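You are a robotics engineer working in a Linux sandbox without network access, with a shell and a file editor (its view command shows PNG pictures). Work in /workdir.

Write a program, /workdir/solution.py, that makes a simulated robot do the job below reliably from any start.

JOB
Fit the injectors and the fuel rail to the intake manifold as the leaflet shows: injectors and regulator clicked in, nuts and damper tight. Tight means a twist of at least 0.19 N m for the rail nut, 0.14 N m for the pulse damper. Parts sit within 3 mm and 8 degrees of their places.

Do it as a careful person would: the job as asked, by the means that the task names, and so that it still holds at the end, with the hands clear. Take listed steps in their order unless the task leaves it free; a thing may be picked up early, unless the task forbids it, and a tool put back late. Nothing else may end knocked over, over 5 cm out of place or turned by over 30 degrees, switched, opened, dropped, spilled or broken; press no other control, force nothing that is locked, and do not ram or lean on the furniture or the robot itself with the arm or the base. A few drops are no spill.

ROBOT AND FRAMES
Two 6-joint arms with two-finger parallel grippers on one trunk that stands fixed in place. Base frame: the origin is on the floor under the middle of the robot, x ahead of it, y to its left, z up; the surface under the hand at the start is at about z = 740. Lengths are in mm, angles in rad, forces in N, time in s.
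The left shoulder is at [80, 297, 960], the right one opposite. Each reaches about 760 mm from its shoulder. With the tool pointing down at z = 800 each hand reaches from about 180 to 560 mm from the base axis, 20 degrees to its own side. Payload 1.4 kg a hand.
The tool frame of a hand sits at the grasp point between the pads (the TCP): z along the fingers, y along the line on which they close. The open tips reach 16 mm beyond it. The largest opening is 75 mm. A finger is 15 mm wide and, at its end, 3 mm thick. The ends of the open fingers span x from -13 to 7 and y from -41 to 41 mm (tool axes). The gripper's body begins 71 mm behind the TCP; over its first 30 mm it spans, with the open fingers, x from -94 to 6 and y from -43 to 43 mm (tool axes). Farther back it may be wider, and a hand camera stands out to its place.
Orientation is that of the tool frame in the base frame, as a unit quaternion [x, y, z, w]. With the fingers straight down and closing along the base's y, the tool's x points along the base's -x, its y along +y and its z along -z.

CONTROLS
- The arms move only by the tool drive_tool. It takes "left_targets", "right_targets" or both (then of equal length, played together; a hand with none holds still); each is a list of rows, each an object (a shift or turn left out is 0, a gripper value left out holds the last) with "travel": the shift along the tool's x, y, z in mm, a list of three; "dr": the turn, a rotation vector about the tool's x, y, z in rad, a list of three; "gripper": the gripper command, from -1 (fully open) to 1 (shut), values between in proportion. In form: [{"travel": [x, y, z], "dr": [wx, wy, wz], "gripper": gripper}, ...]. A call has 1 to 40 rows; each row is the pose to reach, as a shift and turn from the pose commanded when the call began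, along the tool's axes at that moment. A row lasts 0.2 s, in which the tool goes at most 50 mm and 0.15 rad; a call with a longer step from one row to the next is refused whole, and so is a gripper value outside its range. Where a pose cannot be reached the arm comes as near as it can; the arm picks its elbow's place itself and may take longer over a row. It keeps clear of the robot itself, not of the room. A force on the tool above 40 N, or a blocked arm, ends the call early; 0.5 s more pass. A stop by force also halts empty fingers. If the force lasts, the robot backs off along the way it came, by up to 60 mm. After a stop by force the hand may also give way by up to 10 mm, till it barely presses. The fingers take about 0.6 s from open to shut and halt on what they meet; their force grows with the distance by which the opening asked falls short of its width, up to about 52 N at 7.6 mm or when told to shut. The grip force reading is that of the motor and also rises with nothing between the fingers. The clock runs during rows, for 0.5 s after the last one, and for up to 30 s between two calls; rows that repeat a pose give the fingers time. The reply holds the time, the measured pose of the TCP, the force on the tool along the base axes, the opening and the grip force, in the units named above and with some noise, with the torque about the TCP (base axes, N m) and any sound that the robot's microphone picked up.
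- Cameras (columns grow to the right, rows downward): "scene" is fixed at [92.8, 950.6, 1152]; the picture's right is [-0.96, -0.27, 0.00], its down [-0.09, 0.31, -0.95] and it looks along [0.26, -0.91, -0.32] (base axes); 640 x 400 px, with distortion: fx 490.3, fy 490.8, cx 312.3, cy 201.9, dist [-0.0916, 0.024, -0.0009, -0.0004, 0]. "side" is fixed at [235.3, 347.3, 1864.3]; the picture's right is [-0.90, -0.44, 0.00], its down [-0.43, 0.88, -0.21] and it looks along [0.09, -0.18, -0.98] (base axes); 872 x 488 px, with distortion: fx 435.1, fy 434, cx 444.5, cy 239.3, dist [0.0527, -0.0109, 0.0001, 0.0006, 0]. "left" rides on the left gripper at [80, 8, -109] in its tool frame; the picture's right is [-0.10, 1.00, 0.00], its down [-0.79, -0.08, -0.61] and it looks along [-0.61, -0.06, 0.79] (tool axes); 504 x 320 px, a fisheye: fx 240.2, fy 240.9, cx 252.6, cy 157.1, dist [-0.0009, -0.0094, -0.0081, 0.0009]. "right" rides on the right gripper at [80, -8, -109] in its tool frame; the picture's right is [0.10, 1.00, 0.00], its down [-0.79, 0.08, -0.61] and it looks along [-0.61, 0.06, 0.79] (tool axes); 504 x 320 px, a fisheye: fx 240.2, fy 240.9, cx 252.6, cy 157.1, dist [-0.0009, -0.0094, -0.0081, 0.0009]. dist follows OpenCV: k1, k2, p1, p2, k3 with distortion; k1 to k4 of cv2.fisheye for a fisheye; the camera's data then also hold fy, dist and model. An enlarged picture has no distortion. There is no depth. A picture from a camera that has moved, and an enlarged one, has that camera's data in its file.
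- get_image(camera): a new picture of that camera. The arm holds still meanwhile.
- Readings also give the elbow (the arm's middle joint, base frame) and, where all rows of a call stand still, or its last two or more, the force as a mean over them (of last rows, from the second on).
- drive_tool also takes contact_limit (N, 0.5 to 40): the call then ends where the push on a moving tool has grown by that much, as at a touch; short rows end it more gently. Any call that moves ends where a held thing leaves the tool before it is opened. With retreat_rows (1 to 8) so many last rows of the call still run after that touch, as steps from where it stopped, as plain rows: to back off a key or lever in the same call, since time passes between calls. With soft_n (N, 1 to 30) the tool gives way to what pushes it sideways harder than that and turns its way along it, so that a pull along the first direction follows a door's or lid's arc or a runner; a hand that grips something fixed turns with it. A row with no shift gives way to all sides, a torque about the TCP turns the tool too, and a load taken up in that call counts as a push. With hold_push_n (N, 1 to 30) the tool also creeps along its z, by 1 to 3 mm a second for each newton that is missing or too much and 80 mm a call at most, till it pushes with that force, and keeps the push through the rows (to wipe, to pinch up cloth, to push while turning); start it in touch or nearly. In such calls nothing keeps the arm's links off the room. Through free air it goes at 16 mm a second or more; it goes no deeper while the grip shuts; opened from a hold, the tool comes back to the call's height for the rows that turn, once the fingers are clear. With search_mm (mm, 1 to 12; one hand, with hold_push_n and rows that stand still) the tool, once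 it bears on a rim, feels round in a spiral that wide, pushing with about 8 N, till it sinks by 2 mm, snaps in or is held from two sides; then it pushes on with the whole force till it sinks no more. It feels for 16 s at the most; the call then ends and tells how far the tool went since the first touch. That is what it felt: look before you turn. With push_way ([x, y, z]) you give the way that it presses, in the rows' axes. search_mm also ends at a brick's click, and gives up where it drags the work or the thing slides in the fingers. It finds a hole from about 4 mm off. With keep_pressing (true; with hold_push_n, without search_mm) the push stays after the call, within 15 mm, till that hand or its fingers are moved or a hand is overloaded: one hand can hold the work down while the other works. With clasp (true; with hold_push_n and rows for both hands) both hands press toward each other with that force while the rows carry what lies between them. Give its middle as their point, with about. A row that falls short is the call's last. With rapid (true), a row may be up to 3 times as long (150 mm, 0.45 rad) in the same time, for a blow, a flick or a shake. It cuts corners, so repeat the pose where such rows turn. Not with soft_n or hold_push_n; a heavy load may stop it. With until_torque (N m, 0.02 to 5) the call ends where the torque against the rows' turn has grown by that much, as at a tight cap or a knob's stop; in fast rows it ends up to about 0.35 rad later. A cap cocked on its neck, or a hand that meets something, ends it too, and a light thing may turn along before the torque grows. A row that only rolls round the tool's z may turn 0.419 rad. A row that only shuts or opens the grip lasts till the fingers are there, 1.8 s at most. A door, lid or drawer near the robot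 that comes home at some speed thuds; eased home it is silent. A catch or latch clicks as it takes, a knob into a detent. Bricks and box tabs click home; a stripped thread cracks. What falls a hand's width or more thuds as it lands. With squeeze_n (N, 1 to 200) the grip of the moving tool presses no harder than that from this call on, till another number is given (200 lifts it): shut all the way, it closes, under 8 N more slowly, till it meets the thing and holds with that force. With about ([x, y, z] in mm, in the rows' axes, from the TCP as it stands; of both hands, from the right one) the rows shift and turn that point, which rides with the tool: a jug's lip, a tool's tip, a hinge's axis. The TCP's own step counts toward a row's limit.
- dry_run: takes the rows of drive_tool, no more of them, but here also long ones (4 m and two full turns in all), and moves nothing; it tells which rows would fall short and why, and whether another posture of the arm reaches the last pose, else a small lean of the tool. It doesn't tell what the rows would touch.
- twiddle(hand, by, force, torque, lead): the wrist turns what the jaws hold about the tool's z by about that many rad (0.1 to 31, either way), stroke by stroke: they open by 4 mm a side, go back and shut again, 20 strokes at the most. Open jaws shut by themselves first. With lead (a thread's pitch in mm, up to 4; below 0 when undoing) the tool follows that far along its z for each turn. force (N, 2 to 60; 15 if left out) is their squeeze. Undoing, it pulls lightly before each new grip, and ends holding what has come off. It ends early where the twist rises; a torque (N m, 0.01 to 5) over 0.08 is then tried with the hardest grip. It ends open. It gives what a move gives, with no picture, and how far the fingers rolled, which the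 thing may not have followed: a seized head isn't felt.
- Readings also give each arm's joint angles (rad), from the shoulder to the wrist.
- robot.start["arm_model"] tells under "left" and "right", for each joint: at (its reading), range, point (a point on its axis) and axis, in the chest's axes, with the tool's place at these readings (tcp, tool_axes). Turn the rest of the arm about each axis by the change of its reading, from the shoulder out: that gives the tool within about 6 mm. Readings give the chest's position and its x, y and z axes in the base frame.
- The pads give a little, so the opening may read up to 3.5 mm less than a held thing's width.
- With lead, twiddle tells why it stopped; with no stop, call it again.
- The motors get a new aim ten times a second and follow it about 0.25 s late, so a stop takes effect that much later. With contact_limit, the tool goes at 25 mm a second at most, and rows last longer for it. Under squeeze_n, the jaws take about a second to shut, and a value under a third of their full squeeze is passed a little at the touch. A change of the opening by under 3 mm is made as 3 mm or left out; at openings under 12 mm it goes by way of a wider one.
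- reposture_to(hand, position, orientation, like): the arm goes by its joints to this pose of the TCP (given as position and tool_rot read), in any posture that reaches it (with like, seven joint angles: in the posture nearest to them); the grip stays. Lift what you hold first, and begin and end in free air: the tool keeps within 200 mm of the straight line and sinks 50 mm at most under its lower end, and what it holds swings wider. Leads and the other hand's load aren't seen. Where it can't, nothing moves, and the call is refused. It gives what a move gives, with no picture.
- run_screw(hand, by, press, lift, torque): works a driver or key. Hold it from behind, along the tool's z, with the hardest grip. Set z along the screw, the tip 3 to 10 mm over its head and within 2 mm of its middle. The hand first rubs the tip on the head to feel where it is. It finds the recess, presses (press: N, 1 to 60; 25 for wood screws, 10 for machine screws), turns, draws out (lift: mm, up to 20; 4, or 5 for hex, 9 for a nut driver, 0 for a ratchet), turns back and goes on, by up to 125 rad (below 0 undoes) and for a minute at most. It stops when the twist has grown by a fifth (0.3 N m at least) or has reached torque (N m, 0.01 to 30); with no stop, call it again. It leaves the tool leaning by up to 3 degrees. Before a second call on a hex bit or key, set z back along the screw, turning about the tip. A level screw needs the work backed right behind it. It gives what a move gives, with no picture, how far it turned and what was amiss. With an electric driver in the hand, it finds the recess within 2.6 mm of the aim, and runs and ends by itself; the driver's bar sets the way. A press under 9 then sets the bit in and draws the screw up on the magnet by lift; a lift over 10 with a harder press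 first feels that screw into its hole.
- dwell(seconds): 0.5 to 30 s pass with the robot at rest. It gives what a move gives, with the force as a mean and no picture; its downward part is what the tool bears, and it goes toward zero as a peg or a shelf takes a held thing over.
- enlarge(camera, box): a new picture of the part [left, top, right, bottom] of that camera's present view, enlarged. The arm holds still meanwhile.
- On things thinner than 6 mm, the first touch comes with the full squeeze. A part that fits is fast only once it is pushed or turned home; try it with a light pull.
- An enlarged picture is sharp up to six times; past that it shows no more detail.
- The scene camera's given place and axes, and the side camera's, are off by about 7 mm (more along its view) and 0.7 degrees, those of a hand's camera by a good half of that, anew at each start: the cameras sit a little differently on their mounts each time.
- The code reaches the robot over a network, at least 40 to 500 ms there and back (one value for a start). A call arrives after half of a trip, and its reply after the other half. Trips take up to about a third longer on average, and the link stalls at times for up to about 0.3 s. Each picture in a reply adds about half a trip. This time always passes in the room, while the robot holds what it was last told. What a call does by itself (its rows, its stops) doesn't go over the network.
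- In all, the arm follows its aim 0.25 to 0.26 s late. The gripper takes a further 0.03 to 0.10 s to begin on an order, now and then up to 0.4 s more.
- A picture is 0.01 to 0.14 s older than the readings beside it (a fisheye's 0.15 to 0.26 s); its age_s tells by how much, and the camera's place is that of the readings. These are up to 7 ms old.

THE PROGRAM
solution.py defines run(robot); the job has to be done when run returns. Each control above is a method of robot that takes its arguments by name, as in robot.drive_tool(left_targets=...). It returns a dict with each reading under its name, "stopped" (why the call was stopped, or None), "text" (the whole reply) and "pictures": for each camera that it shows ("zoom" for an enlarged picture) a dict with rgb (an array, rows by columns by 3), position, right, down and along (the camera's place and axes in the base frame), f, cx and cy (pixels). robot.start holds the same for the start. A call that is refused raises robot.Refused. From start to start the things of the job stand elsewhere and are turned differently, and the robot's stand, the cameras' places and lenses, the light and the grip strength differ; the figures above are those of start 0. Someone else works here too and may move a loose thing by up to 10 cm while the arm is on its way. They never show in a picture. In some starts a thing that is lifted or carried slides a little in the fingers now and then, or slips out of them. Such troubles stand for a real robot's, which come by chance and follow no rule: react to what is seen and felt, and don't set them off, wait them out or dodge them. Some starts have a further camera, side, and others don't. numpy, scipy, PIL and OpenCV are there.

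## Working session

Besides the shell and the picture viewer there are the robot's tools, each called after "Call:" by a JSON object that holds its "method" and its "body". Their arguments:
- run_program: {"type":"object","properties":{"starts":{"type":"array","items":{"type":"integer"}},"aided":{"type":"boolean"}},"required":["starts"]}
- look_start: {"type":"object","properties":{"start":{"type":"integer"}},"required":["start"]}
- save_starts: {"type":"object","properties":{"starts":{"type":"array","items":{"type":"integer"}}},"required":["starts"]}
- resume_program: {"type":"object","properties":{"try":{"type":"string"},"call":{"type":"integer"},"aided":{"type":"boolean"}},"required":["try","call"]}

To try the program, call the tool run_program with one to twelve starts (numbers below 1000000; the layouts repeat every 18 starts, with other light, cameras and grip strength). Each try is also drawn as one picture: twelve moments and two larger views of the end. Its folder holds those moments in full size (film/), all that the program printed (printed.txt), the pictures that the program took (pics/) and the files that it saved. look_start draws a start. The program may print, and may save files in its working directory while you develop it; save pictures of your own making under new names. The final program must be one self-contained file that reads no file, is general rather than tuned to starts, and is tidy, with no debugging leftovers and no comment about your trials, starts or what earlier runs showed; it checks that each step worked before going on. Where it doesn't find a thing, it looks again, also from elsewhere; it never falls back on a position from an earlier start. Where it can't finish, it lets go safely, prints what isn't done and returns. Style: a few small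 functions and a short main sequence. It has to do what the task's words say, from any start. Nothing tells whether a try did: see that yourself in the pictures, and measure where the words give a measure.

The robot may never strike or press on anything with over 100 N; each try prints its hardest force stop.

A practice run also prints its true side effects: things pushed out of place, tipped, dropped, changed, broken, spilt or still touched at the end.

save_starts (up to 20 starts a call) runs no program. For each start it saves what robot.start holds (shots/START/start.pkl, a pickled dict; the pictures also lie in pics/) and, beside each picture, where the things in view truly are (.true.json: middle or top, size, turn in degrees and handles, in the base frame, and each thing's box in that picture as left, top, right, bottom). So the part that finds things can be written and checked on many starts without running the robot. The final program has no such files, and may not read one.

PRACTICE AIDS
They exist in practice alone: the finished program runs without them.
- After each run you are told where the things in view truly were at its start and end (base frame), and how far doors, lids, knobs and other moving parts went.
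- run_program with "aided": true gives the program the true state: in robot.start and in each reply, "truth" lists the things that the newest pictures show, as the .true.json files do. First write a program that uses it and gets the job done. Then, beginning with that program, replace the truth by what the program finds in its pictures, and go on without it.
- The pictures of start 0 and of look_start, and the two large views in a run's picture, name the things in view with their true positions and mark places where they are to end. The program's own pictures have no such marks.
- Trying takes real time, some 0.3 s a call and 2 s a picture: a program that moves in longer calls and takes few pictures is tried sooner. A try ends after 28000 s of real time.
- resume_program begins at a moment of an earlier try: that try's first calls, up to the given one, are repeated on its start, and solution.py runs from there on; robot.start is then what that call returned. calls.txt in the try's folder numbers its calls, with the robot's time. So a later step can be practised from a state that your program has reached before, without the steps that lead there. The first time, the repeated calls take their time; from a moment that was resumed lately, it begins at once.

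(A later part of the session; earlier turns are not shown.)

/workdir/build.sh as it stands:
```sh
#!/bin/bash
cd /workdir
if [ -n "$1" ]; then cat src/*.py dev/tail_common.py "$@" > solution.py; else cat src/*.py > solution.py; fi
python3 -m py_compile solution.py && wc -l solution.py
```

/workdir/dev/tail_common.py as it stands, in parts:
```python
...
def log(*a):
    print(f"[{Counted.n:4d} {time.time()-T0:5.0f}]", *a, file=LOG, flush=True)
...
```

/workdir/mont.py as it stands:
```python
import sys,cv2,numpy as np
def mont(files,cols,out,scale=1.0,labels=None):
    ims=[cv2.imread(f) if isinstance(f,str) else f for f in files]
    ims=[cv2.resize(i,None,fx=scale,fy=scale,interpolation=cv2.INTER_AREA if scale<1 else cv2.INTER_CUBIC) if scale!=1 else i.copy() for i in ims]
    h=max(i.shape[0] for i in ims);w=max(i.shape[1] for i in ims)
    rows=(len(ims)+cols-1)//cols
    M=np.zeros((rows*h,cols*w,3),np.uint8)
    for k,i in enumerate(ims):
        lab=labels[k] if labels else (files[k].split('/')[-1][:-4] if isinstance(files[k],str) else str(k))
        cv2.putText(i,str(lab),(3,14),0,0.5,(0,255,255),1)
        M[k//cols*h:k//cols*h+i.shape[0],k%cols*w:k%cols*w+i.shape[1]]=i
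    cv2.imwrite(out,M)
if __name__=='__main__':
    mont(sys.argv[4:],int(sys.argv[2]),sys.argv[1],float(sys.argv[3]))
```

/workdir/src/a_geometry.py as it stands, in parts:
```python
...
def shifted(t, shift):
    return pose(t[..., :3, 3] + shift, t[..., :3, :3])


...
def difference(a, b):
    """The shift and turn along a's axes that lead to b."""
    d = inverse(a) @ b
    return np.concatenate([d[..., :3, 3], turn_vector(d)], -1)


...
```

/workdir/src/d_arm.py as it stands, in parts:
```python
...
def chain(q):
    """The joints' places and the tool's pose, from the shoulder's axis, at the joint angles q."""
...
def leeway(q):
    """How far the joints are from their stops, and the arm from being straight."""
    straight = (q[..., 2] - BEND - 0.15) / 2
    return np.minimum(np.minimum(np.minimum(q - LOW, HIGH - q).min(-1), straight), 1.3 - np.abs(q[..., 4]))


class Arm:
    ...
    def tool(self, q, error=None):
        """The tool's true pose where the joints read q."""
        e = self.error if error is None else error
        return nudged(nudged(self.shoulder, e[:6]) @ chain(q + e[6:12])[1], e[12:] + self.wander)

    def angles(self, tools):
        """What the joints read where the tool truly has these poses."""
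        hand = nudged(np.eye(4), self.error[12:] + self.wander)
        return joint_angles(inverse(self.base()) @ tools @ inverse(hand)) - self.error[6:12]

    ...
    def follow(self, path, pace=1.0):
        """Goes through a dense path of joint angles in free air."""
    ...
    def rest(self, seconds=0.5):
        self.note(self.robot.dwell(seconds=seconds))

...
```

```bash
cd /workdir && cat src/k_screw.py src/l_job.py src/m_main.py; cat dev/trace.py dev/full.py dev/tail_common.py res.sh
```

```text
# ---------------------------------------------------------------- screwing

LEAD, SIXTH = 1.25 / (2 * np.pi), np.pi / 3
ON_THREAD = [0.3, 0.3, 0.5, 0.02, 0.02, 0.1]


def best_strokes(arm, thing):
    """How well the arm can turn a thing on its thread, in which grasp, and the yaws at which a stroke begins and ends."""
    tools, yaws = grasps(thing.kind)[0], -np.arange(36) * SIXTH / 4
    leans = np.arccos(-tools[:, 2, 2])
    tools = shifted(tools, np.outer(6 * np.sin(leans) + 5.5 * np.cos(leans) - 5.5, Z))
    q = arm.angles(pose(thing.at[:3, 3] - 6 * Z, turns(Z, yaws))[:, None] @ tools)
    ease, best = leeway(q), (-np.inf,)
    ease[ease > 0.07] *= room_for(arm, q[ease > 0.07], arm.gap, obstacles(arm, thing, False)) > -4
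    for steps in (12, 8, 4):
        runs = np.lib.stride_tricks.sliding_window_view(ease, steps + 1, axis=0).min(-1)
        merit = np.where(runs > 0.07, np.minimum(runs, 0.25) - leans ** 2 + 0.05 * steps, -np.inf)
        first, grasp = np.unravel_index(merit.argmax(), merit.shape)
        best = max(best, (merit.max(), tools[grasp], yaws[first], yaws[first + steps]), key=lambda way: way[0])
    return best


def swing(arm, thing, grasp, by, pace, sink=0.0, **options):
    """Turns the hand clockwise round a thing's upright axis; tells whether it was stopped."""
    yaw, shares = yaw_of(arm.at @ inverse(grasp)), np.linspace(0, 1, int(abs(by) / pace) + 2)[1:]
    places = pose(thing.at[:3, 3] - np.outer(shares, Z * sink), turns(Z, yaw - by * shares))
    return arm.drive(arm.angles(places @ grasp), **options)


def tighten(arm, thing, torque, room):
    """Turns on in small steps, by some room at most, till the twist is a torque. Returns the greatest twist."""
    gap, twists = arm.gap, [0]
    while len(twists) < room / 0.03 and max(twists) < torque and arm.gap < gap + 1:
        arm.drive(arm.angles(turned(arm.at, -Z * 0.03, thing.at[:3, 3])[None].repeat(3, 0)))
        twists.append(arm.moment[2])
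    return max(twists)


def screw_down(bench, thing, torque):
    """Screws a thing that has caught its thread down, stroke by stroke, till it is tight. Returns the arm."""
    (merit, *stroke), arm = max(((best_strokes(arm, thing), arm) for arm in bench.arms), key=lambda way: way[0][0])
    if merit == -np.inf:
        raise Trouble(f"there is no room to turn the {thing.kind.name}")
    (grasp, first, last), width = stroke, thing.kind.stations[0][1]
    seat, idle, unseen_turn = thing.seat, [0.05], np.inf
    park(arm.other)
    for count in range(60):
        start = first - (first - yaw_of(thing.at) + 0.1) % SIXTH + 0.1 if thing.kind is NUT else first
        arm.jaws(width + SLACK)
        if count:
            swing(arm, thing, grasp, -2 - wrap(start - yaw_of(arm.at @ inverse(grasp)) - 2), 0.25, rapid=True)
        else:
            move(arm, upright(thing.at[:3, 3], start) @ grasp @ pose(-Z * 20))
        if unseen_turn > 12:
            unseen_turn, height = 0, thing.at[2, 3]
            if measure(pictures(arm, [thing.middle], 70), thing, ON_THREAD) < 0.38:
                raise Lost(thing)
            thing.rest = upright([*seat[:2, 3], height], start)
        arm.slide(upright(thing.at[:3, 3], start) @ grasp, 0.5)
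        arm.jaws(0)
        pace = 0.09 if thing.at[2, 3] - seat[2, 3] < 1.2 else 0.14
        stopped = swing(arm, thing, grasp, start - last, pace, 0.8, until_torque=0.6 * torque)
        left = wrap(yaw_of(arm.at @ inverse(grasp)) - last - 2) + 2
        needed = np.median(idle) + torque + 0.05
        tight = stopped and tighten(arm, thing, needed + 0.09, min(left + 0.1, 0.7)) > needed
        gone, unseen_turn = start - last - left, unseen_turn + start - last - left
        thing.rest = upright([*seat[:2, 3], max(thing.at[2, 3] - LEAD * gone, seat[2, 3])], yaw_of(arm.at @ inverse(grasp)))
        if tight:
            let_go(arm, width)
            thing.seat = upright(seat[:3, 3], yaw_of(thing.at))
            return arm
        idle += [] if stopped else [arm.moment[2]]
    raise Trouble(f"the {thing.kind.name} does not come tight")


# ---------------------------------------------------------------- the job

class Step:
    """A step of the leaflet: a kind of part and its seats on the manifold or the rail.

    The part enters its seat at a height over it, must be within some mm there and goes in to a depth, under a push.
    Then it may have to be pressed till it clicks, or be screwed down a length of thread to a torque.
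    """

    def __init__(self, kind, host, seats, entry, within, depth=2.5, push=0.0, clicks=False, thread=0.0, torque=0.0):
        self.kind, self.host, self.seats, self.entry, self.within, self.depth = kind, host, seats, entry, within, depth
        self.push, self.clicks, self.thread, self.torque = push, clicks, thread, torque

    def open_seats(self, bench):
        host = bench.all(self.host)[0].at
        seats = pose(apply(host, self.seats[:, :3, 3]), self.seats[:, :3, :3])
        taken = [thing.at[:2, 3] for thing in bench.all(self.kind) if thing.fitted]
        return seats[[all(norm(seat[:2, 3] - place) > 10 for place in taken) for seat in seats]]


STEPS = [Step(SEAL, MANIFOLD, pose(PORTS + Z * PORT_FLOOR), 4.5, 0.6, push=4),
         Step(INJECTOR, MANIFOLD, pose(PORTS + Z * 36), 19.5, 1.0, push=6, clicks=True),
         Step(SPACER, MANIFOLD, pose(STUDS + Z * BOSS_TOP), 51, 0.8, push=4),
         Step(RAIL, MANIFOLD, pose([Z * 102.7]), 17.5, 0.8, 10.5),
         Step(NUT, MANIFOLD, pose(STUDS + Z * 137.8), 10.2, 0.6, 8.4, thread=7.4, torque=0.19),
         Step(REGULATOR, RAIL, upright([SOCKET + Z * 36.2], -np.pi / 2), 8.8, 0.7, push=9, clicks=True),
         Step(DAMPER, RAIL, pose([NIPPLE + Z * 37.8]), 9.2, 0.6, 7.4, thread=4.2, torque=0.14)]


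def enter(arm, step, seat, host):
    """Lowers the held part into its seat, or onto its thread. Returns the seat and the arms that see it.

    The rail goes on in a soft grip, as a firm one would lever the injectors out of their clicks.
    """
    thing = arm.load
    for attempt in range(4):
        seat, eyes = line_up(arm, seat, step.entry, step.within, host)
        later = np.array([seat, seat]) @ inverse(thing.hold) @ pose([0 * Z, -Z * BACK])
        if step.torque or room_for(arm, arm.angles(later), arm.gap, arm_solids(arm.other, arm.other.q, arm.other.gap)).min() < 15:
            park(arm.other)
            eyes = [arm]
        if thing.kind is RAIL:
            arm.jaws(0, 5)
        force = 3 if thing.kind is RAIL else 4
        arm.push(force, (rise(thing, seat) - step.depth + 3) / force + 1)
        for _ in range(3 if step.push else 0):
            before = rise(thing, seat)
            arm.press(feet(thing.kind, thing.at).mean(0), step.push)
            arm.push(3, max(rise(thing, seat), 3) / 3)
            if not step.depth < rise(thing, seat) < before - 1.5:
                break
        if attempt and rise(thing, seat) > step.depth and thing.kind is not RAIL:
            arm.push(5, search_mm=3)
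        if rise(thing, seat) < step.depth:
            return seat, eyes
        arm.push(1)
        arm.jaws(0, thing.kind.squeeze)
        arm.slide(shifted(arm.at, Z * (step.entry + 10 - rise(thing, seat))), 0.4)
    raise Trouble(f"the {step.kind.name} does not go into its seat")


def rise(thing, seat):
    return (feet(thing.kind, thing.at) - feet(thing.kind, seat))[:, 2].mean()


def is_seated(eyes, thing):
    """Looks with both hands' cameras whether a part that has been let go sits in its seat."""
    thing.rest, arm = thing.seat, eyes[0]
    (marks, size), tried = marks_on(thing, thing.seat), [(one.at @ one.mount)[:3, 3] for one in eyes]
    for attempt in range(3):
        if attempt or len(eyes) < 2:
            eyes = [arm, arm.other][:1 + go_and_see(arm.other, marks.mean(0), 260, 0.6, tried, thing)]
            tried.append((arm.other.at @ arm.other.mount)[:3, 3])
        slack = (0.1 + 0.1 * attempt) * min(1, 30 / thing.shape.reach)
        views = [view for one in eyes for view in pictures(one, marks, size)]
        if measure(views, thing, [2, 2, 3, slack, slack, slack / 2], 0.6) > 0.38:
            off = feet(thing.kind, thing.at) - feet(thing.kind, thing.seat)
            return norm(off, axis=1).max() < 2.6 and angle(thing.at[:3, 2], thing.seat[:3, 2]) < 0.1
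    raise Lost(thing)


def press_flat(arm, thing):
    """Presses with both fingertips on a ring that sits askew, a little toward its high side."""
    up = thing.at[:3, 2] * np.sign(thing.at[2, 2])
    point = thing.middle + up * thing.shape.middle[2] - 3 * unit(up * [1, 1, 0])
    tips = apply(arm.at, [[-5, 0, 15.5], [7, 0, 15.5]])
    lowest = tips[0] + (tips[1] - tips[0]) * np.clip(0.5 + (tips[0, 2] - tips[1, 2]) / 3, 0, 1)
    arm.jaws(13)
    arm.slide(shifted(arm.at, point + 4 * Z - lowest), 0.5, 0.8)
    arm.push(3, 2)
    arm.press(point, 9)
    arm.push(1)
    arm.slide(arm.at @ pose(-Z * BACK), 0.6)
    arm.jaws(40)


def fit_part(bench, step):
    """Fetches one part, first of all one that is in the way of a seat, fits it and checks that it sits."""
    loose = [thing for thing in bench.all(step.kind) if not thing.fitted]
    seats = shifted(step.open_seats(bench), Z * step.thread)
    loose = [thing for thing in loose if thing.arm or norm(seats[:, :3, 3] - thing.at[:3, 3], axis=1).min() < 30] or loose
    arm, seat = fetch(bench, loose, seats, step.entry - step.thread, SIXTH * bool(step.thread))
    thing = arm.load
    thing.seat, eyes = enter(arm, step, shifted(seat, -Z * step.thread), bench.all(step.host)[0])
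    thing.sunk = step.entry
    if step.clicks and not any(arm.press(thing.at[:3, 3], force) for force in (23, 30, 33)):
        raise Trouble(f"the {step.kind.name} does not click in")
    if step.thread:
        swing(arm, thing, inverse(upright(thing.at[:3, 3], yaw_of(thing.at))) @ arm.at, SIXTH, 0.1,
              hold_push_n=4, push_way=(-arm.at[2, :3]).tolist())
    ease_off(arm)
    let_go(arm, arm.width)
    if step.thread:
        thing.rest = upright(thing.seat[:3, 3] + Z * step.thread, yaw_of(thing.at))
        eyes = [screw_down(bench, thing, step.torque)]
    for _ in range(3):
        thing.fitted = is_seated(eyes, thing) or step.clicks
        if thing.fitted or step.kind is not SEAL or norm(thing.at[:2, 3] - thing.seat[:2, 3]) > 5:
            break
        press_flat(arm, thing)
    if not thing.fitted:
        raise Trouble(f"the {step.kind.name} does not sit in its place")
    if step.kind is INJECTOR:
        thing.rest = upright(thing.seat[:3, 3], yaw_of(thing.at))


def put_away(bench, arm):
    """Lays what the hand holds on a free part of the table."""
    thing = arm.load
    places = apply(bench.manifold.at, grid(range(-160, 100, 30), range(-420, 421, 30), [0]))
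    turnings = pose(rot=turns(Z, np.arange(12) * np.pi / 6) @ thing.at[:3, :3])
    turnings[:, :3, 3] = -apply(turnings, [thing.shape.middle])[:, 0]
    turnings[:, 2, 3] += 12 - apply(turnings, thing.kind.skin)[..., 2].min(1)
    poses = (pose(places)[:, None] @ turnings).reshape(-1, 4, 4)
    tools = poses @ inverse(thing.hold)
    cost = effort(arm, thing, tools, round(arm.gap), LIFT) + np.abs(poses[:, 1, 3]) / 200
    room = clearance(apply(poses[cost < NEVER], thing.kind.skin), 0.0, obstacles(arm, other=False), 40, -np.inf)
    cost[cost < NEVER] += np.where(room > 3, 60 / np.maximum(room, 3), NEVER)
    if cost.min() == NEVER:
        raise Trouble(f"there is no room to lay the {thing.kind.name} down")
    park(arm.other)
    move(arm, tools[cost.argmin()])
    arm.push(3, 6)
    ease_off(arm)
    let_go(arm, arm.gap)


def recover(bench, trouble):
    """Frees the hands after a trouble. A thing that is lost is forgotten; returns where it was."""
    lost = trouble.thing if isinstance(trouble, Lost) else None
    for arm in bench.arms:
        arm.rest()
        arm.mishaps.append(arm.at)
        if arm.load and arm.gap < 3:
            lost = arm.load
        if arm.load and arm.gap > 3 and arm.load.arm is arm:
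            lift(arm)
        elif norm(arm.at[:3, 3] - home(arm)[:3, 3]) > 30:
            let_go(arm, max(arm.gap, 15))
    if lost and lost.arm:
        put_away(bench, lost.arm)
    if lost in bench.things and not lost.fitted:
        bench.things.remove(lost)
        return lost.middle
    return None


def carry_out(bench, step):
    """Fits all the parts of a step, and tries again after a trouble."""
    near, troubles = None, 0
    while len(step.open_seats(bench)):
        try:
            if near is not None or all(thing.fitted for thing in bench.all(step.kind)):
                look_for(bench, step.kind, near)
            near = None
            fit_part(bench, step)
        except Trouble as trouble:
            print(f"Trouble: {trouble}.")
            troubles += 1
            if troubles > 8:
                raise
            near = recover(bench, trouble)


def clear_hands(bench):
    for arm in bench.arms:
        with contextlib.suppress(Trouble, arm.robot.Refused):
            if arm.load:
                put_away(bench, arm)
            park(arm)


def run(robot):
    bench, steps = Bench(robot), list(STEPS)
    try:
        survey(bench)
        while steps:
            carry_out(bench, steps[0])
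            steps.pop(0)
    except (Trouble, robot.Refused) as trouble:
        print(f"Stopped: {trouble}. Not done: {', '.join(step.kind.name for step in steps)}.")
    clear_hands(bench)
B=[None];VW=[None]
def st(arm,tag=''):
    b=B[0];t=arm.load
    log('   ',tag,arm.side[0],'F',arm.force,'gap',arm.gap,('load '+rel(b,t.at)) if t else apply(inverse(b.manifold.at),apply(arm.at,PINCH)).round(1))
def tru(name):
    log('    truth',name,[(t['centre'],t['yaw'],t['tilt']) for t in (B[0].arms[0].robot.truth or []) if t['name']==name])
def _ref(r,views,thing,*a,**k): VW[0]=(r[0],views)
traced('refine',_ref)
PRE=[None]
def _look(r,arm,thing,doubt):
    log('  look',arm.side,thing.kind.name,f'{VW[0][0]:.2f}','moved',(thing.middle-PRE[0]).round(1),rel(B[0],thing.at));snap(VW[0][1][-1],'look',[thing])
traced('look',_look,lambda arm,thing,d:PRE.__setitem__(0,thing.middle))
def _hold(r,arm):
    d=difference(PRE[0],arm.load.hold)*DEG;log('  hold',arm.side,f'{r or 0:.2f}',d.round(1),'gap',arm.gap);[snap(v,f'hold{i}') for i,v in enumerate(VW[0][1])]
traced('check_hold',_hold,lambda arm:PRE.__setitem__(0,arm.load.hold))
def _m0(views,thing=None,*a): PRE[0]=({v.arm:v.arm.at for v in views},thing and thing.hold,time.time());dump(views,thing)
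def _m1(r,views,thing=None,*a):
    log('  measure',f'{r:.2f} {time.time()-PRE[0][2]:.1f}s',*[f'{a.side[0]}{(a.at[:3,3]-t[:3,3]).round(1)}' for a,t in PRE[0][0].items()],*([f'hold{(difference(PRE[0][1],thing.hold)*DEG).round(1)}'] if thing and thing.arm else []),rel(B[0],thing.at) if thing else '')
    [snap(v,f'm{i}') for i,v in enumerate(views) if v.model!='fisheye' or r<.5]
def dump(views,thing):
    os.makedirs('kv',exist_ok=True);save(B[0],'m','kv')
    pickle.dump((thing and B[0].things.index(thing),[dict(side=v.arm.side,rgb=cv2.imencode('.jpg',v.rgb,[cv2.IMWRITE_JPEG_QUALITY,97,cv2.IMWRITE_JPEG_SAMPLING_FACTOR,cv2.IMWRITE_JPEG_SAMPLING_FACTOR_444])[1],d={k:x for k,x in v.__dict__.items() if k not in('rgb','smooth','arm','hand')}) for v in views]),open(f'kv/{Counted.n:04d}_v.pkl','wb'))
traced('measure',_m1,_m0)
def _gr(arm,thing,g,w):
    g=inverse(thing.kind.spine)@g;log('grip',arm.side,thing.kind.name,f'h{apply(g,PINCH)[2]:.0f} t{np.arccos(-g[2,2]):.2f}',rel(B[0],thing.at))
traced('grip',lambda r,arm,*a:st(arm,'gripped'),_gr)
def still(arm,n=3,**o):
    r=arm.robot.drive_tool(**{arm.side+'_targets':[{}]*n},**o);arm.note(r);return r
def way(arm): return (-arm.at[2,:3]).tolist()
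_run=run
def run(robot):
    robot=Counted(robot);bench=B[0]=restore(robot,BLOB) if 'BLOB' in globals() else Bench(robot)
    try: body(bench)
    except Exception: log(traceback.format_exc());print(traceback.format_exc()[-300:])
    save(bench,'end')
def see(arm,t,size=70):
    measure([v for a in (arm,arm.other) for v in pictures(a,apply(t.at,STUDS+Z*20) if t.kind is RAIL else [t.middle],size)],t)
TN={SEAL:'injector seal',INJECTOR:'fuel injector',SPACER:'rail spacer',RAIL:'fuel rail',NUT:'rail nut',REGULATOR:'pressure regulator',DAMPER:'pulse damper'}
def near(t):
    c=[x for x in (B[0].arms[0].robot.truth or []) if x['name']==TN[t.kind]]
    if not c: return ''
    x=min(c,key=lambda x:norm(x['centre']-t.middle));return f"true {x['centre']} {x['yaw']} {x['tilt']}"
_follow=Arm.follow
def follow_(arm,*a,**k):
    try: _follow(arm,*a,**k)
    finally:
        if norm(arm.force)>13: st(arm,'FORCE')
Arm.follow=follow_
_push=Arm.push
def push_(arm,f,*a,**k):
    r=_push(arm,f,*a,**k)
    if f>1: st(arm,f'push{f} {k or ""}')
    return r
Arm.push=push_
_press=Arm.press
def press_(arm,p,f):
    r=_press(arm,p,f);st(arm,f'press{f} {r}');return r
Arm.press=press_
traced('swing',lambda r,arm,t,g,by,*a,**k:by>0 and log('    swing',f'{by:.2f}',bool(r),apply(inverse(B[0].manifold.at),apply(arm.at,PINCH)).round(1),'Mz',arm.moment[2],'gap',arm.gap,f'z {t.at[2,3]-740:.1f}',near(t)))
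traced('tighten',lambda r,arm,t,tq,room:log('    tighten',r,f'{tq:.2f} {room:.2f}',arm.moment[2],arm.gap,near(t)))
traced('best_strokes',lambda r,arm,*a:log('  strokes',arm.side,f'{r[0]:.2f}',len(r)>1 and (f't{np.arccos(-r[1][2,2]):.2f}',np.round(r[2:],2))))
traced('is_seated',lambda r,e,t:log('  seated',r,len(e),near(t)))
traced('fit_part',lambda r,b,s:(save(b,s.kind.name),log('FITTED',s.kind.name,f'{b.arms[0].robot.t:.0f}s')))
def _insp(r,bench,kind,place):
    log('inspect',kind.name,place.round(),f'{r[0]:.2f}',r[1] is not None and rel(bench,r[1]))
    if r[1] is not None: snap(LAST[0],f'insp_{kind.name}_{r[0]:.2f}',[Thing(kind,r[1])])
LAST=[None]
traced('close_view',lambda r,*a:r and LAST.__setitem__(0,r))
traced('inspect',_insp)
traced('find_large',lambda r,v,k:log('large',k.name,f'{r[0]:.2f}',r[1] is not None and rel(B[0],r[1])))
traced('find_leaflet',lambda r,v,k:log('large leaflet',f'{r[0]:.2f}',r[1] is not None and rel(B[0],r[1])))
def _sv(r,b):
    log('SURVEY',{k.name:len(b.all(k)) for k in [*PARTS,*LARGE] if len(b.all(k))!=PARTS.get(k,1)},b.manifold.at[:3,3]);save(b,'survey')
traced('survey',_sv)
def _rc(b,t): log('TROUBLE',t,''.join(f' <{f.name}' for f in traceback.extract_tb(t.__traceback__)[::-1] if f.name!='g'));save(b,'trouble')
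traced('recover',lambda r,*a:log('recovered',r),_rc)
traced('look_for',lambda *a:0,lambda b,k,n=None:log('LOOK_FOR',k.name,n))
traced('put_away',lambda *a:0,lambda b,a:log('PUT_AWAY',a.side))
traced('set_down',lambda *a:0,lambda a,p:log('SET_DOWN',a.side,rel(B[0],p)))
traced('press_flat',lambda *a:0,lambda a,p:log('PRESS_FLAT',a.side))
traced('line_up',lambda r,arm,*a:save(B[0],'lined'))
def body(b):
    try:
        if 'BLOB' not in globals(): survey(b)
        for s in STEPS: carry_out(b,s)
        log('ALL DONE')
    except Trouble as t: log('GAVE UP',t);print('GAVE UP',t)
    clear_hands(b)


# ================================================================ DEV ONLY
import pickle, time, traceback, base64, os
np.set_printoptions(suppress=True, precision=2, linewidth=190)
LOG = open("log.txt", "a")
T0 = time.time()
DEG = np.array([1, 1, 1, 57.3, 57.3, 57.3])
class Counted:
    n = 0
    def __init__(self, robot): self.robot, self.start, self.Refused, self.t, self.truth, self.pics = robot, robot.start, robot.Refused, 0, robot.start.get('truth'), 0
    def __getattr__(self, name):
        def call(**k):
            Counted.n += 1
            r = getattr(self.robot, name)(**k)
            self.t = r.get('time_s', self.t); self.last = r
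            if r.get('truth'): self.truth = r['truth']
            txt = r.get('text', '')
            if r.get('stopped') or 'sound' in txt or 'heard' in txt or 'click' in txt or 'thud' in txt or 'crack' in txt:
                log('   !!', name, r.get('stopped'), {a: b for a, b in r.items() if a.startswith('sound')}, [l for l in txt.split('\n') if not l.startswith(('left', 'right', 'chest', 'time'))][:4])
            return r
        return call
def log(*a):
    print(f"[{Counted.n:4d} {time.time()-T0:5.0f}]", *a, file=LOG, flush=True)
def truth(reply, name):
    return [t for t in (reply.get("truth") or []) if t["name"] == name]
KINDS = {k.name: k for k in list(globals().values()) if isinstance(k, Kind)}
def save(bench, tag, where='st'):
    arms = [{k: v for k, v in a.__dict__.items() if k not in ('robot', 'things', 'other', 'load', 'reply', 'whole')} for a in bench.arms]
    lens = [{k: v for k, v in a.whole.__dict__.items() if k in ('model', 'dist', 'focal', 'centre', 'size')} for a in bench.arms]
    things = [dict({k: v for k, v in t.__dict__.items() if k not in ('shape',)}, kind=t.kind.name, arm=t.arm and t.arm.side) for t in bench.things]
    os.makedirs(where, exist_ok=True)
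    pickle.dump((Counted.n, arms, lens, things), open(f'{where}/{Counted.n:04d}_{tag}.pkl', 'wb'))
def restore(robot, blob):
    n, arms, lens, things = pickle.loads(blob); Counted.n = n
    b = Bench.__new__(Bench); b.things, b.views, b.arms = [], [], []
    for d, l in zip(arms, lens):
        a = Arm.__new__(Arm); a.__dict__.update(d); a.robot, a.things, a.load = robot, b.things, None; a.mishaps=d.get('mishaps',[])
        if len(a.error)>18: a.wander=a.error[18:];a.error=a.error[:18];a.doubt=a.doubt[:18,:18]
        a.whole = View.__new__(View); a.whole.__dict__.update(l); b.arms.append(a)
    b.arms[0].other, b.arms[1].other = b.arms[::-1]
    for d in things:
        t = Thing(KINDS[d['kind']], d['rest']); t.__dict__.update(d, kind=t.kind, arm=d['arm'] and b.arms[d['arm'] == 'right'])
        if t.arm: t.arm.load = t
        if t.seat is None and t.fitted: t.seat=t.rest
        b.things.append(t)
    b.manifold = b.things[0]
    if robot: [a.note(robot.start) for a in b.arms]
    return b
def draw(view, items, col=(0, 255, 255), step=1.0):
    im = view.rgb[..., ::-1].copy()
    for shape, T, screens in items:
        o = Outline(view, shape, inverse(view.at) @ T, screens, step)
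        for x, y in o.origin.round().astype(int): im[y, x] = col
    return im
def snap(view, tag, things=None):
    os.makedirs('ov', exist_ok=True)
    ts = view.arm.things if things is None else things
    im = draw(view, [(t.shape, t.at, screens_for(view, t)) for t in ts] + [(view.hand[0][0], view.at @ view.hand[0][1], [])], step=1.0 if view.model != 'fisheye' else 3)
    cv2.imwrite(f'ov/{Counted.n:04d}_{tag.replace(" ", "_")}.jpg', im, [cv2.IMWRITE_JPEG_QUALITY, 92])
def rel(bench, at):
    d = inverse(bench.manifold.at) @ at
    return f'{d[:3,3].round(1)} z{d[:3,2].round(2)} x{d[:3,0].round(2)}'
def traced(name, after, before=None):
    f = globals()[name]
    def g(*a, **k):
        if before: before(*a, **k)
        try: r = f(*a, **k)
        except Trouble as e:
            if name in ('look', 'check_hold'): after(None, *a, **k)
            raise
        after(r, *a, **k); return r
    globals()[name] = g
#!/bin/bash
# res.sh state.pkl tail...
cd /workdir; f=$(ls $1 | tail -1); shift
python3 -c "import base64,sys;print('BLOB=base64.b64decode(%r)'%base64.b64encode(open('$f','rb').read()))" > /tmp/blob.py
./build.sh /tmp/blob.py dev/trace.py "$@"; echo $f
```

```bash
cd /workdir && ls runs | tail -20; tail -3 runs/036_start0/log.txt; grep -c measure runs/036_start0/log.txt; grep -E "SURVEY|FITTED" runs/036_start0/log.txt; cut -d' ' -f1-12 runs/036_start0/calls.txt | head -20; awk '{print $3}' runs/036_start0/calls.txt | sort | uniq -c | sort -rn | head; cat dev/lg.sh dev/st1.py dev/lib.py; nproc; free -m
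```

```text
032_start3
032_start4
032_start6
033_start3
034_start3
035_start1
036_start0
036_start1
036_start10
036_start11
036_start14
036_start3
036_start4
036_start5
036_start6
036_start7
036_start8
036_start9
037_start7
037_start9
[1541  5668]   seated True 1 true [426.0, 160.0, 896.0] 64.0 0
[1541  5668] FITTED damper 3225s
[1541  5668] ALL DONE
84
[ 135  1459] SURVEY {} [411.96   4.14 740.  ]
[ 211  1941] FITTED seal 432s
[ 281  3296] FITTED seal 578s
[ 361  3428] FITTED seal 707s
[ 413  3504] FITTED seal 803s
[ 509  3627] FITTED injector 971s
[ 599  4405] FITTED injector 1393s
[ 697  4514] FITTED injector 1572s
[ 785  4623] FITTED injector 1723s
[ 889  4755] FITTED spacer 1892s
[ 941  4812] FITTED spacer 1989s
[ 997  4900] FITTED rail 2090s
[1153  5129] FITTED nut 2439s
[1325  5378] FITTED nut 2822s
[1420  5496] FITTED regulator 2984s
[1541  5668] FITTED damper 3225s
1 1.7 s drive_tool
2 3.1 s drive_tool
3 4.4 s dwell
4 4.6 s enlarge
5 6.2 s drive_tool
6 7.4 s dwell
7 7.7 s enlarge
8 10.1 s drive_tool
9 11.5 s drive_tool
10 12.7 s dwell
11 13.0 s enlarge
12 14.6 s drive_tool
13 15.8 s dwell
14 16.1 s enlarge
15 19.1 s drive_tool
16 20.4 s dwell
17 20.6 s get_image
18 30.1 s drive_tool
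19 31.4 s dwell
20 31.6 s get_image
   1543 s
#!/bin/bash
# lg.sh run from to : log lines between calls
awk -v a=$2 -v b=$3 '{n=substr($0,2,4)+0; if(n>=a&&n<=b) print}' /workdir/runs/$1/log.txt | sed -E 's/^\[ *([0-9]+) +[0-9]+\]/\1/; s/ x\[[^]]*\]//g; s/ +/ /g; s/\[ /[/g' | cut -c1-${4:-190}
import sys,re,glob
# per part: grips, measures, pushes
for d in sorted(sum([glob.glob('/workdir/runs/'+a) for a in sys.argv[1:]],[])):
    out=[];g=[];m=p=0;fl=''
    for l in open(d+'/log.txt'):
        x=re.search(r'\] grip (\w)\w+ (\w+) h(\S+) t(\S+)',l)
        if x: g.append(x[1]+x[4][:-1].lstrip('0'))
        if 'measure' in l and 'hold[' in l: m+=1
        if re.search(r'push[34] ',l) and not re.search('press',prev): p+=1
        if 'TROUBLE' in l: fl+='T'
        if 'PRESS_FLAT' in l: fl+='F'
        if 'heard: pop' in l: fl+='P'
        if 'thud' in l or 'left the tool' in l: fl+='D'
        x=re.search(r'FITTED (\w+)',l)
        if x: out.append(f"{x[1][:3]}:{'>'.join(g)} m{m}{f' p{p}' if p>1 else ''}{' '+fl if fl else ''}");g=[];m=p=0;fl=''
        if '!!' not in l: prev=l
    print(d.split('/')[-1],' | '.join(out),*(['|| '+'>'.join(g),f'm{m} p{p}',fl] if g else []))
import glob,pickle,sys,os,json
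sys.path.insert(0,'/workdir')
from mont import mont
for f in sorted(glob.glob('/workdir/src/*.py')): exec(compile(open(f).read(),f,'exec'))
np.set_printoptions(suppress=True,precision=2,linewidth=170)
def draw(view,items,im=None,k=1,col=(0,255,255),step=1.0,screens=()):
    if im is None: im=cv2.resize(view.rgb[...,::-1],None,fx=k,fy=k,interpolation=cv2.INTER_CUBIC) if k!=1 else view.rgb[...,::-1].copy()
    for shape,T in items:
        o=Outline(view,shape,inverse(view.at)@T,[(s,inverse(view.at)@t) for s,t in screens],step)
        for p in (o.origin+.5)*k-.5:
            x,y=int(round(p[0])),int(round(p[1]))
            if 0<=y<im.shape[0] and 0<=x<im.shape[1]: im[y,x]=col
    return im
def tri(obs):
    A=np.zeros((3,3));b=np.zeros(3)
    for v,p in obs:
        r=v.rays([p])[0];M=np.eye(3)-np.outer(r,r);A+=M;b+=M@v.at[:3,3]
    x=np.linalg.solve(A,b)
    return x,[round(float(norm(v.project(x)-p)),1) for v,p in obs]
class Bag: pass
def load_rec(path):
    rec,man,TR=pickle.load(open(path,'rb'));out=[]
    for r in rec:
        v=View.__new__(View);v.__dict__.update(r['d']);v.rgb=cv2.imdecode(r['rgb'],1)
        v.smooth=cv2.GaussianBlur(np.log(v.rgb.astype(np.float32)+12),(0,0),.8)
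        v.tag=r['tag'];v.hand=[(fingers(round(r['gap'])),inverse(r['mount']))];v.arm=Bag();v.arm.side=r['side'];v.arm.things=[];v.arm.mount=r['mount'];v.arm.other=Bag();v.arm.other.at=r['other'];v.arm.other.gap=75
        out.append(v)
    return out,man,TR
def state(path):
    import glob as g
    src=open('/workdir/dev/tail_common.py').read().replace('open("log.txt", "a")','open("/tmp/log.txt","a")')
    if 'restore' not in globals(): exec(src,globals())
    return restore(None,open(sorted(g.glob(path))[-1],'rb').read())
def pic(path,arm):
    d=json.load(open(path.replace('.png','.json')));d['rgb']=cv2.imread(path)[...,::-1]
    view=View(d);arm.set_read(view.given@inverse(arm.given_mount))
    view.at,view.arm=arm.at@arm.mount,arm;view.hand=[(fingers(round(arm.gap)),inverse(arm.mount))]
    return view
def kv(run,n):
    b=state(f'{run}/kv/{n:04d}_m.pkl');i,vs=pickle.load(open(f'{run}/kv/{n:04d}_v.pkl','rb'));out=[]
    for r in vs:
        v=View.__new__(View);v.__dict__.update(r['d']);v.rgb=cv2.imdecode(r['rgb'],1)
        v.smooth=cv2.GaussianBlur(np.log(v.rgb.astype(np.float32)+12),(0,0),.8)
        v.arm=b.arms[r['side']=='right'];v.hand=[(fingers(round(v.arm.gap)),inverse(v.arm.mount))];out.append(v)
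    return b,(b.things[i] if i else None),out
def kvs(run): return sorted(int(os.path.basename(f)[:4]) for f in glob.glob(run+'/kv/*_v.pkl'))
2
               total        used        free      shared  buff/cache   available
Mem:            3984         333        3695          13         159        3650
Swap:              0           0           0
```

```bash
cd /workdir && cat dev/h1.py; cat runs/037_start9/log.txt | cut -c1-260 | tail -40; du -sh runs; df -h . | tail -1
```

```text
def body(b):
    L,R=b.arms;rb=L.robot;rec=[]
    for a in b.arms:
        with keeping_high(a): park(a)
    def q7(a): return np.array(a.reply[a.side+'_joint angles'])
    for name,a,q in (('far',R,np.array([.75,.9,.95,.7,0.,0.])),('near',R,np.array([.3,.4,1.6,1.0,.3,-.5])),('left',L,np.array([-.6,.7,1.2,.9,.2,.6]))):
        t=a.tool(q);t[2,3]=980;q=a.angles(t)
        a.follow(np.linspace(a.q,q,30));cmd=np.zeros(6)
        seq=[.004]*8+[0]+[-.002]*16+[0,0]+[.002]*16+[-.01,-.01,-.01,.01,.01,.01,-.03,.03]
        for d in seq:
            if d: a.drive([a.q+d]);cmd+=d
            else: a.rest(4)
            rec.append((name,d,cmd.copy(),a.q.copy(),q7(a),a.force.copy(),a.moment.copy()))
        with keeping_high(a): park(a)
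    pickle.dump(rec,open('rec.pkl','wb'))
    # self-collision probe
    qr,ql=np.array([1.02,0.86,1.12,1.06,0.5,-1.64]),np.array([-0.17,0.29,1.56,1.1,0.75,1.37])
    up=Z*130
    tl=shifted(L.tool(ql),up);tr=shifted(R.tool(qr),up);goal=shifted(R.tool(np.array([0.95,0.82,1.11,1.1,0.3,-1.88])),up)
    L.jaws(30);R.jaws(10)
    R.follow(np.linspace(R.q,R.angles(goal),40));R.settle(goal,1)
    away=unit((tl[:3,3]-goal[:3,3])*[1,1,0])
    L.follow(np.linspace(L.q,L.angles(shifted(tl,away*90)),40))
    for d in (90,70,60,50,40,30,20,10,0,-10):
        t=shifted(tl,away*d);L.slide(t,1)
        h,nd=hand_points(30)
        room=min(s.distance(apply(inverse(at)@L.at,h)).min() for s,at in arm_solids(R,R.q,10))
        log(d,'miss',difference(L.at,t)*DEG,'room',room,[l for l in L.reply['text'].split('\n') if not l.startswith(('left','right','chest','time'))],{k:v for k,v in L.reply.items() if not k.startswith(('left','right','chest','time','text','truth'))})
        if room<8: break
    L.slide(shifted(tl,away*90))
[ 165    51] Traceback (most recent call last):
  File "solution.py", line 2121, in run
    try: body(bench)
         ~~~~^^^^^^^
  File "solution.py", line 2190, in body
    R.follow(np.linspace(R.q,R.angles(goal),40));R.settle(goal,1)
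    ~~~~~~~~^^^^^^^^^^^^^^^^^^^^^^^^^^^^^^^^^^^^
  File "solution.py", line 2133, in follow_
    try: _follow(arm,*a,**k)
         ~~~~~~~^^^^^^^^^^^^
  File "solution.py", line 677, in follow
    if self.drive(chunk) or norm(self.force) > max(before, 24):
       ~~~~~~~~~~^^^^^^^
  File "solution.py", line 665, in drive
    return self.note(self.robot.drive_tool(**{self.side + "_targets": rows}, **options))["stopped"]
                     ~~~~~~~~~~~~~~~~~~~~~^^^^^^^^^^^^^^^^^^^^^^^^^^^^^^^^^^^^^^^^^^^^^
  File "solution.py", line 2030, in call
    r = getattr(self.robot, name)(**k)
    return self._answer()
           ~~~~~~~~~~~~^^
Refused: row 1 steps farther than a row can; nothing moved

2.8G	runs
/dev/vda        252G  4.3G   77G   6% /
```

```bash
cd /workdir && tail -5 runs/037_start9/calls.txt; ls runs/037_start9 runs/037_start9/st; dev/lg.sh 036_start11 0 9999 | grep -E "SURVEY|TROUBLE|FITTED|LOOK_FOR|PUT_AWAY|SET_DOWN|PRESS_FLAT|!!|FORCE|seated|Refused" | tail -30; python3 dev/st1.py '036_start*' 2>/dev/null
```

```text
160 182.3 s drive_tool
161 186.1 s drive_tool
162 187.1 s drive_tool
163 188.3 s drive_tool
164 190.9 s drive_tool
runs/037_start9:
calls.txt
film
film.png
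log.txt
pics
printed.txt
rec.pkl
solution.py
st

runs/037_start9/st:
0165_end.pkl
182 FITTED seal 348s
263 seated True 2 true [425.0, 232.0, 789.0] -113.0 0
263 FITTED seal 434s
314 seated True 2 true [425.0, -32.0, 789.0] -166.0 0
314 FITTED seal 510s
367 seated True 2 true [425.0, 56.0, 789.0] 55.0 0
367 FITTED seal 591s
441 !! drive_tool None {} ['heard: snap']
451 seated True 2 true [416.0, -32.0, 816.0] -90.0 0
451 FITTED injector 733s
729 TROUBLE the injector does not go into its seat <enter <fit_part <carry_out
755 FORCE r F [-2. 3.4 13.9] gap 9.9 load [2.1 -43.6 62. ] z[-0.02 -0. 1. ]
756 FORCE r F [-5.5 -2.6 15.7] gap 9.9 load [2.4 -43.7 61. ] z[-0.02 0. 1. ]
757 FORCE r F [-6. -1.9 18.2] gap 9.9 load [3.2 -44. 60.4] z[-0.01 0. 1. ]
758 FORCE r F [-3.9 -2.3 18.7] gap 9.9 load [3.2 -43.7 60. ] z[-0.01 0. 1. ]
759 FORCE r F [-3.4 -1. 17.5] gap 9.9 load [2.3 -43.7 59.7] z[-0.01 0. 1. ]
766 FORCE r F [-3. -2. 20.] gap 9.9 load [2.8 -42.5 61.1] z[-0.02 -0.01 1. ]
767 FORCE r F [-3.6 -0.3 21.4] gap 9.9 load [3.3 -42.9 60.7] z[-0.02 -0. 1. ]
768 FORCE r F [-3.8 -1.2 22.4] gap 9.9 load [2.4 -44.2 59.2] z[-0.01 -0. 1. ]
769 FORCE r F [-1.6 -2.1 21.7] gap 9.9 load [2.3 -44.1 59. ] z[-0.01 0. 1. ]
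770 FORCE r F [-1.6 0.2 21.7] gap 9.9 load [2. -44.3 59. ] z[-0.01 -0. 1. ]
777 FORCE r F [-1.3 -2. 22.4] gap 9.9 load [3.2 -41.1 61. ] z[-0.01 -0.01 1. ]
778 FORCE r F [0.5 0.9 24. ] gap 9.9 load [3.4 -41.6 60.5] z[-0.01 -0.01 1. ]
778 TROUBLE the right arm was stopped on its way <follow <follow_ <settle <slide <line_up <enter <fit_part <carry_out
886 FORCE r F [-8.9 -9.1 5.3] gap 9.9 load [0.2 -48.2 61.3] z[-0. 0.02 1. ]
940 !! drive_tool None {} ['heard: snap']
950 seated True 2 true [416.0, 56.0, 816.0] -89.0 0
950 FITTED injector 1702s
Refused: row 1 steps farther than a row can; nothing moved
036_start0 sea:l.1 m5 | sea:l.0 m4 | sea:l.0 m5 | sea:l.6 m2 | inj:l1.5>r.0 m4 | inj:l1.5>r.3 m3 | inj:l2.1>r1.5>l.3 m2 T | inj:l1.2>r.3 m3 | spa:r.1 m7 | spa:r.4 m2 | rai:r1.8 m2 | nut:r.1>r.1 m2 T | nut:r.6>r.6 m3 T | reg:r1.8>l.6 m4 | dam:r.7 m4
036_start1 sea:l.1 m2 | sea:r.6 m6 p2 F | sea:l.7 m3 | sea:l.7 m5 | inj:l1.2>r.3 m4 | inj:l1.2>l.9>r2.1>l.6 m2 T | inj:l.9>r2.1>l.6 m2 | inj:l1.5>r2.7>l.9 m7 | spa:r.4 m3 | spa:r.6 m5 | rai:r2.1 m8 | nut:r.3 m2 | nut:r.6 m5 | reg:r1.8>l2.4>r.3 m3 | dam:r.7 m4
036_start10 
036_start11 sea:l.1 m2 | sea:l.0 m5 | sea:l.0 m2 | sea:l.0 m2 | inj:l1.5>r.3 m3 | inj:l1.5>r.3 m37 p6 TT
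036_start14 sea:l.0 m4 p2 F | sea:l.0 m8 | sea:l.6 m8 p2 F | sea:l.7>l.7 m4 T
036_start3 sea:l.0 m2 || r.0 m8 p2 F
036_start4 sea:l.0 m2 || l.0 m4 p0 
036_start5 
036_start6 sea:l.0 m2 | sea:l.0 m8 p2 F | sea:l.6 m2 | sea:l.7 m4 | inj:l1.5>r.3 m2 | inj:l2.1>r.3 m5 p2 TP | inj:l1.5>r.0 m3 | inj:l1.2>r.6>r.6>l1.5>r.6 m11 p4 TTTT | spa:r.4 m2 | spa:r.6 m5 | rai:r2.1 m3 | nut:r.3 m5 | nut:r.6 m4 | reg:r1.8>l.9 m4 | dam:r.7 m5
036_start7 sea:l.0 m7 | sea:l.1 m3 p2 F | sea:l.0 m7 | sea:l.6 m2 | inj:l2.1>r.3 m3 | inj:l1.5>r2.1>l.3 m2 | inj:l.9>r2.1>l.3 m2 | inj:l1.8>r2.4>l.3 m2 | spa:r.4 m3 | spa:l.7 m3 | rai:l1.2 m8 | nut:r.4 m2 | nut:l.7 m6 | reg:r1.8>l.9 m2 || l.9 m9 p2 DT
036_start8 
036_start9 sea:l.0 m2 | sea:l.0 m8 | sea:l.6 m5 p2 F | sea:l.7 m5 | inj:l1.5>r.3 m2 | inj:l1.2>r.0 m8 | inj:l2.1>r.3 m3 | inj:r1.3>r1.5>r.3>l1.5>r.6 m10 p4 PTT | spa:r.4 m2 | spa:r.6 m2 | rai:r1.8 m21 p3 | nut:r.3 m4 | nut:r.6 m3 | reg:r1.8>l.9 m7 | dam:r.7 m4
```

```bash
cd /workdir && cat > dev/h2.py <<'EOF'
def body(b):
    L,R=b.arms;rb=L.robot
    def q7(a): return np.array(a.reply[a.side+'_joint angles'])
    def txt(r): return [l for l in r['text'].split('\n') if not l.startswith(('left','right','chest','time'))]
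    R.rest();log('R q',R.q,q7(R),R.read[:3,3],'L',L.q)
    up=Z*130
    goal=shifted(R.tool(np.array([0.95,0.82,1.11,1.1,0.3,-1.88])),up)
    log('goal',goal[:3,3],R.angles(goal),leeway(R.angles(goal)))
    path=np.linspace(R.q,R.angles(goal),14)[1:]
    steps = difference(R.read, R.shoulder @ chain(np.asarray(path))[1])
    rows = [dict(travel=step[:3].tolist(), dr=step[3:].tolist()) for step in steps]
    r=rb.dry_run(right_targets=rows);log(r['text'])
    for q in path:
        try:
            R.follow(np.linspace(R.q,q,5));log(q,R.q-q,q7(R),txt(R.reply))
        except Exception as e: log('exc',e)
    log(rb.start.keys(), rb.start.get('arm_model',{}).get('right'))
EOF
./build.sh dev/trace.py dev/h2.py
```

```text
2186 solution.py
```

Call:
{"method": "resume_program", "body": {"try": "runs/037_start9", "call": 164, "aided": true}}

```text
start 9: the program crashed; ended at 191 s after 0 calls; force stops 0; side effects: none; picture: runs/038_start9/film.png
truly, at the start (base frame, mm): injector seal middle [503.0, 348.0, 772.0], turned -101.0 degrees; injector seal middle [520.0, 312.0, 772.0], turned -101.0 degrees; injector seal middle [491.0, 285.0, 772.0], turned -101.0 degrees; injector seal middle [508.0, 249.0, 772.0], turned -101.0 degrees; rail spacer middle [402.0, -336.0, 783.0], turned -109.0 degrees; rail spacer middle [385.0, -384.0, 783.0], turned -109.0 degrees; fuel rail middle [356.0, -8.0, 763.0], turned 81.0 degrees; fuel injector middle [383.0, 202.0, 749.0], turned -158.0 degrees; fuel injector middle [511.0, -37.0, 777.0], turned -89.0 degrees; fuel injector middle [576.0, 137.0, 755.0], turned 48.0 degrees; fuel injector middle [393.0, 345.0, 749.0], turned -158.0 degrees; rail nut middle [458.0, -356.0, 771.0], turned -109.0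 degrees; rail nut middle [442.0, -403.0, 771.0], turned -109.0 degrees; pressure regulator middle [639.0, -349.0, 758.0], turned -7.0 degrees; pulse damper middle [400.0, -434.0, 781.0], turned -109.0 degrees; rail rest middle [334.0, 31.0, 754.0], turned -97.0 degrees
truly, at the end (base frame, mm): injector seal middle [503.0, 348.0, 772.0], turned -101.0 degrees; injector seal middle [520.0, 312.0, 772.0], turned -101.0 degrees; injector seal middle [491.0, 285.0, 772.0], turned -101.0 degrees; injector seal middle [508.0, 249.0, 772.0], turned -101.0 degrees; rail spacer middle [402.0, -336.0, 783.0], turned -109.0 degrees; rail spacer middle [385.0, -384.0, 783.0], turned -109.0 degrees; fuel rail middle [356.0, -8.0, 763.0], turned 81.0 degrees; fuel injector middle [383.0, 202.0, 749.0], turned -158.0 degrees; fuel injector middle [511.0, -37.0, 777.0], turned -89.0 degrees; fuel injector middle [576.0, 137.0, 755.0], turned 48.0 degrees; fuel injector middle [393.0, 345.0, 749.0], turned -158.0 degrees; rail nut middle [458.0, -356.0, 771.0], turned -109.0 degrees; rail nut middle [442.0, -403.0, 771.0], turned -109.0 degrees; pressure regulator middle [639.0, -349.0, 758.0], turned -7.0 degrees; pulse damper middle [400.0, -434.0, 781.0], turned -109.0 degrees; yellow nut driver middle [511.0, -466.0, 808.0], turned -109.0 degrees
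Traceback (most recent call last):
  File "solution.py", line 2120, in run
    robot=Counted(robot);bench=B[0]=restore(robot,BLOB) if 'BLOB' in globals() else Bench(robot)
                                                                                    ~~~~~^^^^^^^
  File "solution.py", line 1219, in __init__
    self.arms = [Arm(robot, side, self.things) for side in ("left", "right")]
                 ~~~^^^^^^^^^^^^^^^^^^^^^^^^^^
  File "solution.py", line 606, in __init__
    self.whole = View(robot.start["pictures"][side])
                      ~~~~~~~~~~~~~~~~~~~~~~~^^^^^^
KeyError: 'left'
```

```bash
cd /workdir && ./res.sh 'runs/037_start9/st/*end*' dev/h2.py
```

```text
2187 solution.py
runs/037_start9/st/0165_end.pkl
```

Call:
{"method": "resume_program", "body": {"try": "runs/037_start9", "call": 164, "aided": true}}

```text
start 9: the program ran to its end; ended at 205 s after 15 calls; force stops 0; side effects: none; picture: runs/039_start9/film.png
truly, at the start (base frame, mm): injector seal middle [503.0, 348.0, 772.0], turned -101.0 degrees; injector seal middle [520.0, 312.0, 772.0], turned -101.0 degrees; injector seal middle [491.0, 285.0, 772.0], turned -101.0 degrees; injector seal middle [508.0, 249.0, 772.0], turned -101.0 degrees; rail spacer middle [402.0, -336.0, 783.0], turned -109.0 degrees; rail spacer middle [385.0, -384.0, 783.0], turned -109.0 degrees; fuel rail middle [356.0, -8.0, 763.0], turned 81.0 degrees; fuel injector middle [383.0, 202.0, 749.0], turned -158.0 degrees; fuel injector middle [511.0, -37.0, 777.0], turned -89.0 degrees; fuel injector middle [576.0, 137.0, 755.0], turned 48.0 degrees; fuel injector middle [393.0, 345.0, 749.0], turned -158.0 degrees; rail nut middle [458.0, -356.0, 771.0], turned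 -109.0 degrees; rail nut middle [442.0, -403.0, 771.0], turned -109.0 degrees; pressure regulator middle [639.0, -349.0, 758.0], turned -7.0 degrees; pulse damper middle [400.0, -434.0, 781.0], turned -109.0 degrees; rail rest middle [334.0, 31.0, 754.0], turned -97.0 degrees
truly, at the end (base frame, mm): injector seal middle [503.0, 348.0, 772.0], turned -101.0 degrees; injector seal middle [520.0, 312.0, 772.0], turned -101.0 degrees; injector seal middle [491.0, 285.0, 772.0], turned -101.0 degrees; injector seal middle [508.0, 249.0, 772.0], turned -101.0 degrees; rail spacer middle [402.0, -336.0, 783.0], turned -109.0 degrees; rail spacer middle [385.0, -384.0, 783.0], turned -109.0 degrees; fuel rail middle [356.0, -8.0, 763.0], turned 81.0 degrees; fuel injector middle [383.0, 202.0, 749.0], turned -158.0 degrees; fuel injector middle [511.0, -37.0, 777.0], turned -89.0 degrees; fuel injector middle [576.0, 137.0, 755.0], turned 48.0 degrees; fuel injector middle [393.0, 345.0, 749.0], turned -158.0 degrees; rail nut middle [458.0, -356.0, 771.0], turned -109.0 degrees; rail nut middle [442.0, -403.0, 771.0], turned -109.0 degrees; pressure regulator middle [639.0, -349.0, 758.0], turned -7.0 degrees; pulse damper middle [400.0, -434.0, 781.0], turned -109.0 degrees; number three inlet cap middle [433.0, 510.0, 762.0], turned -90.0 degrees
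```

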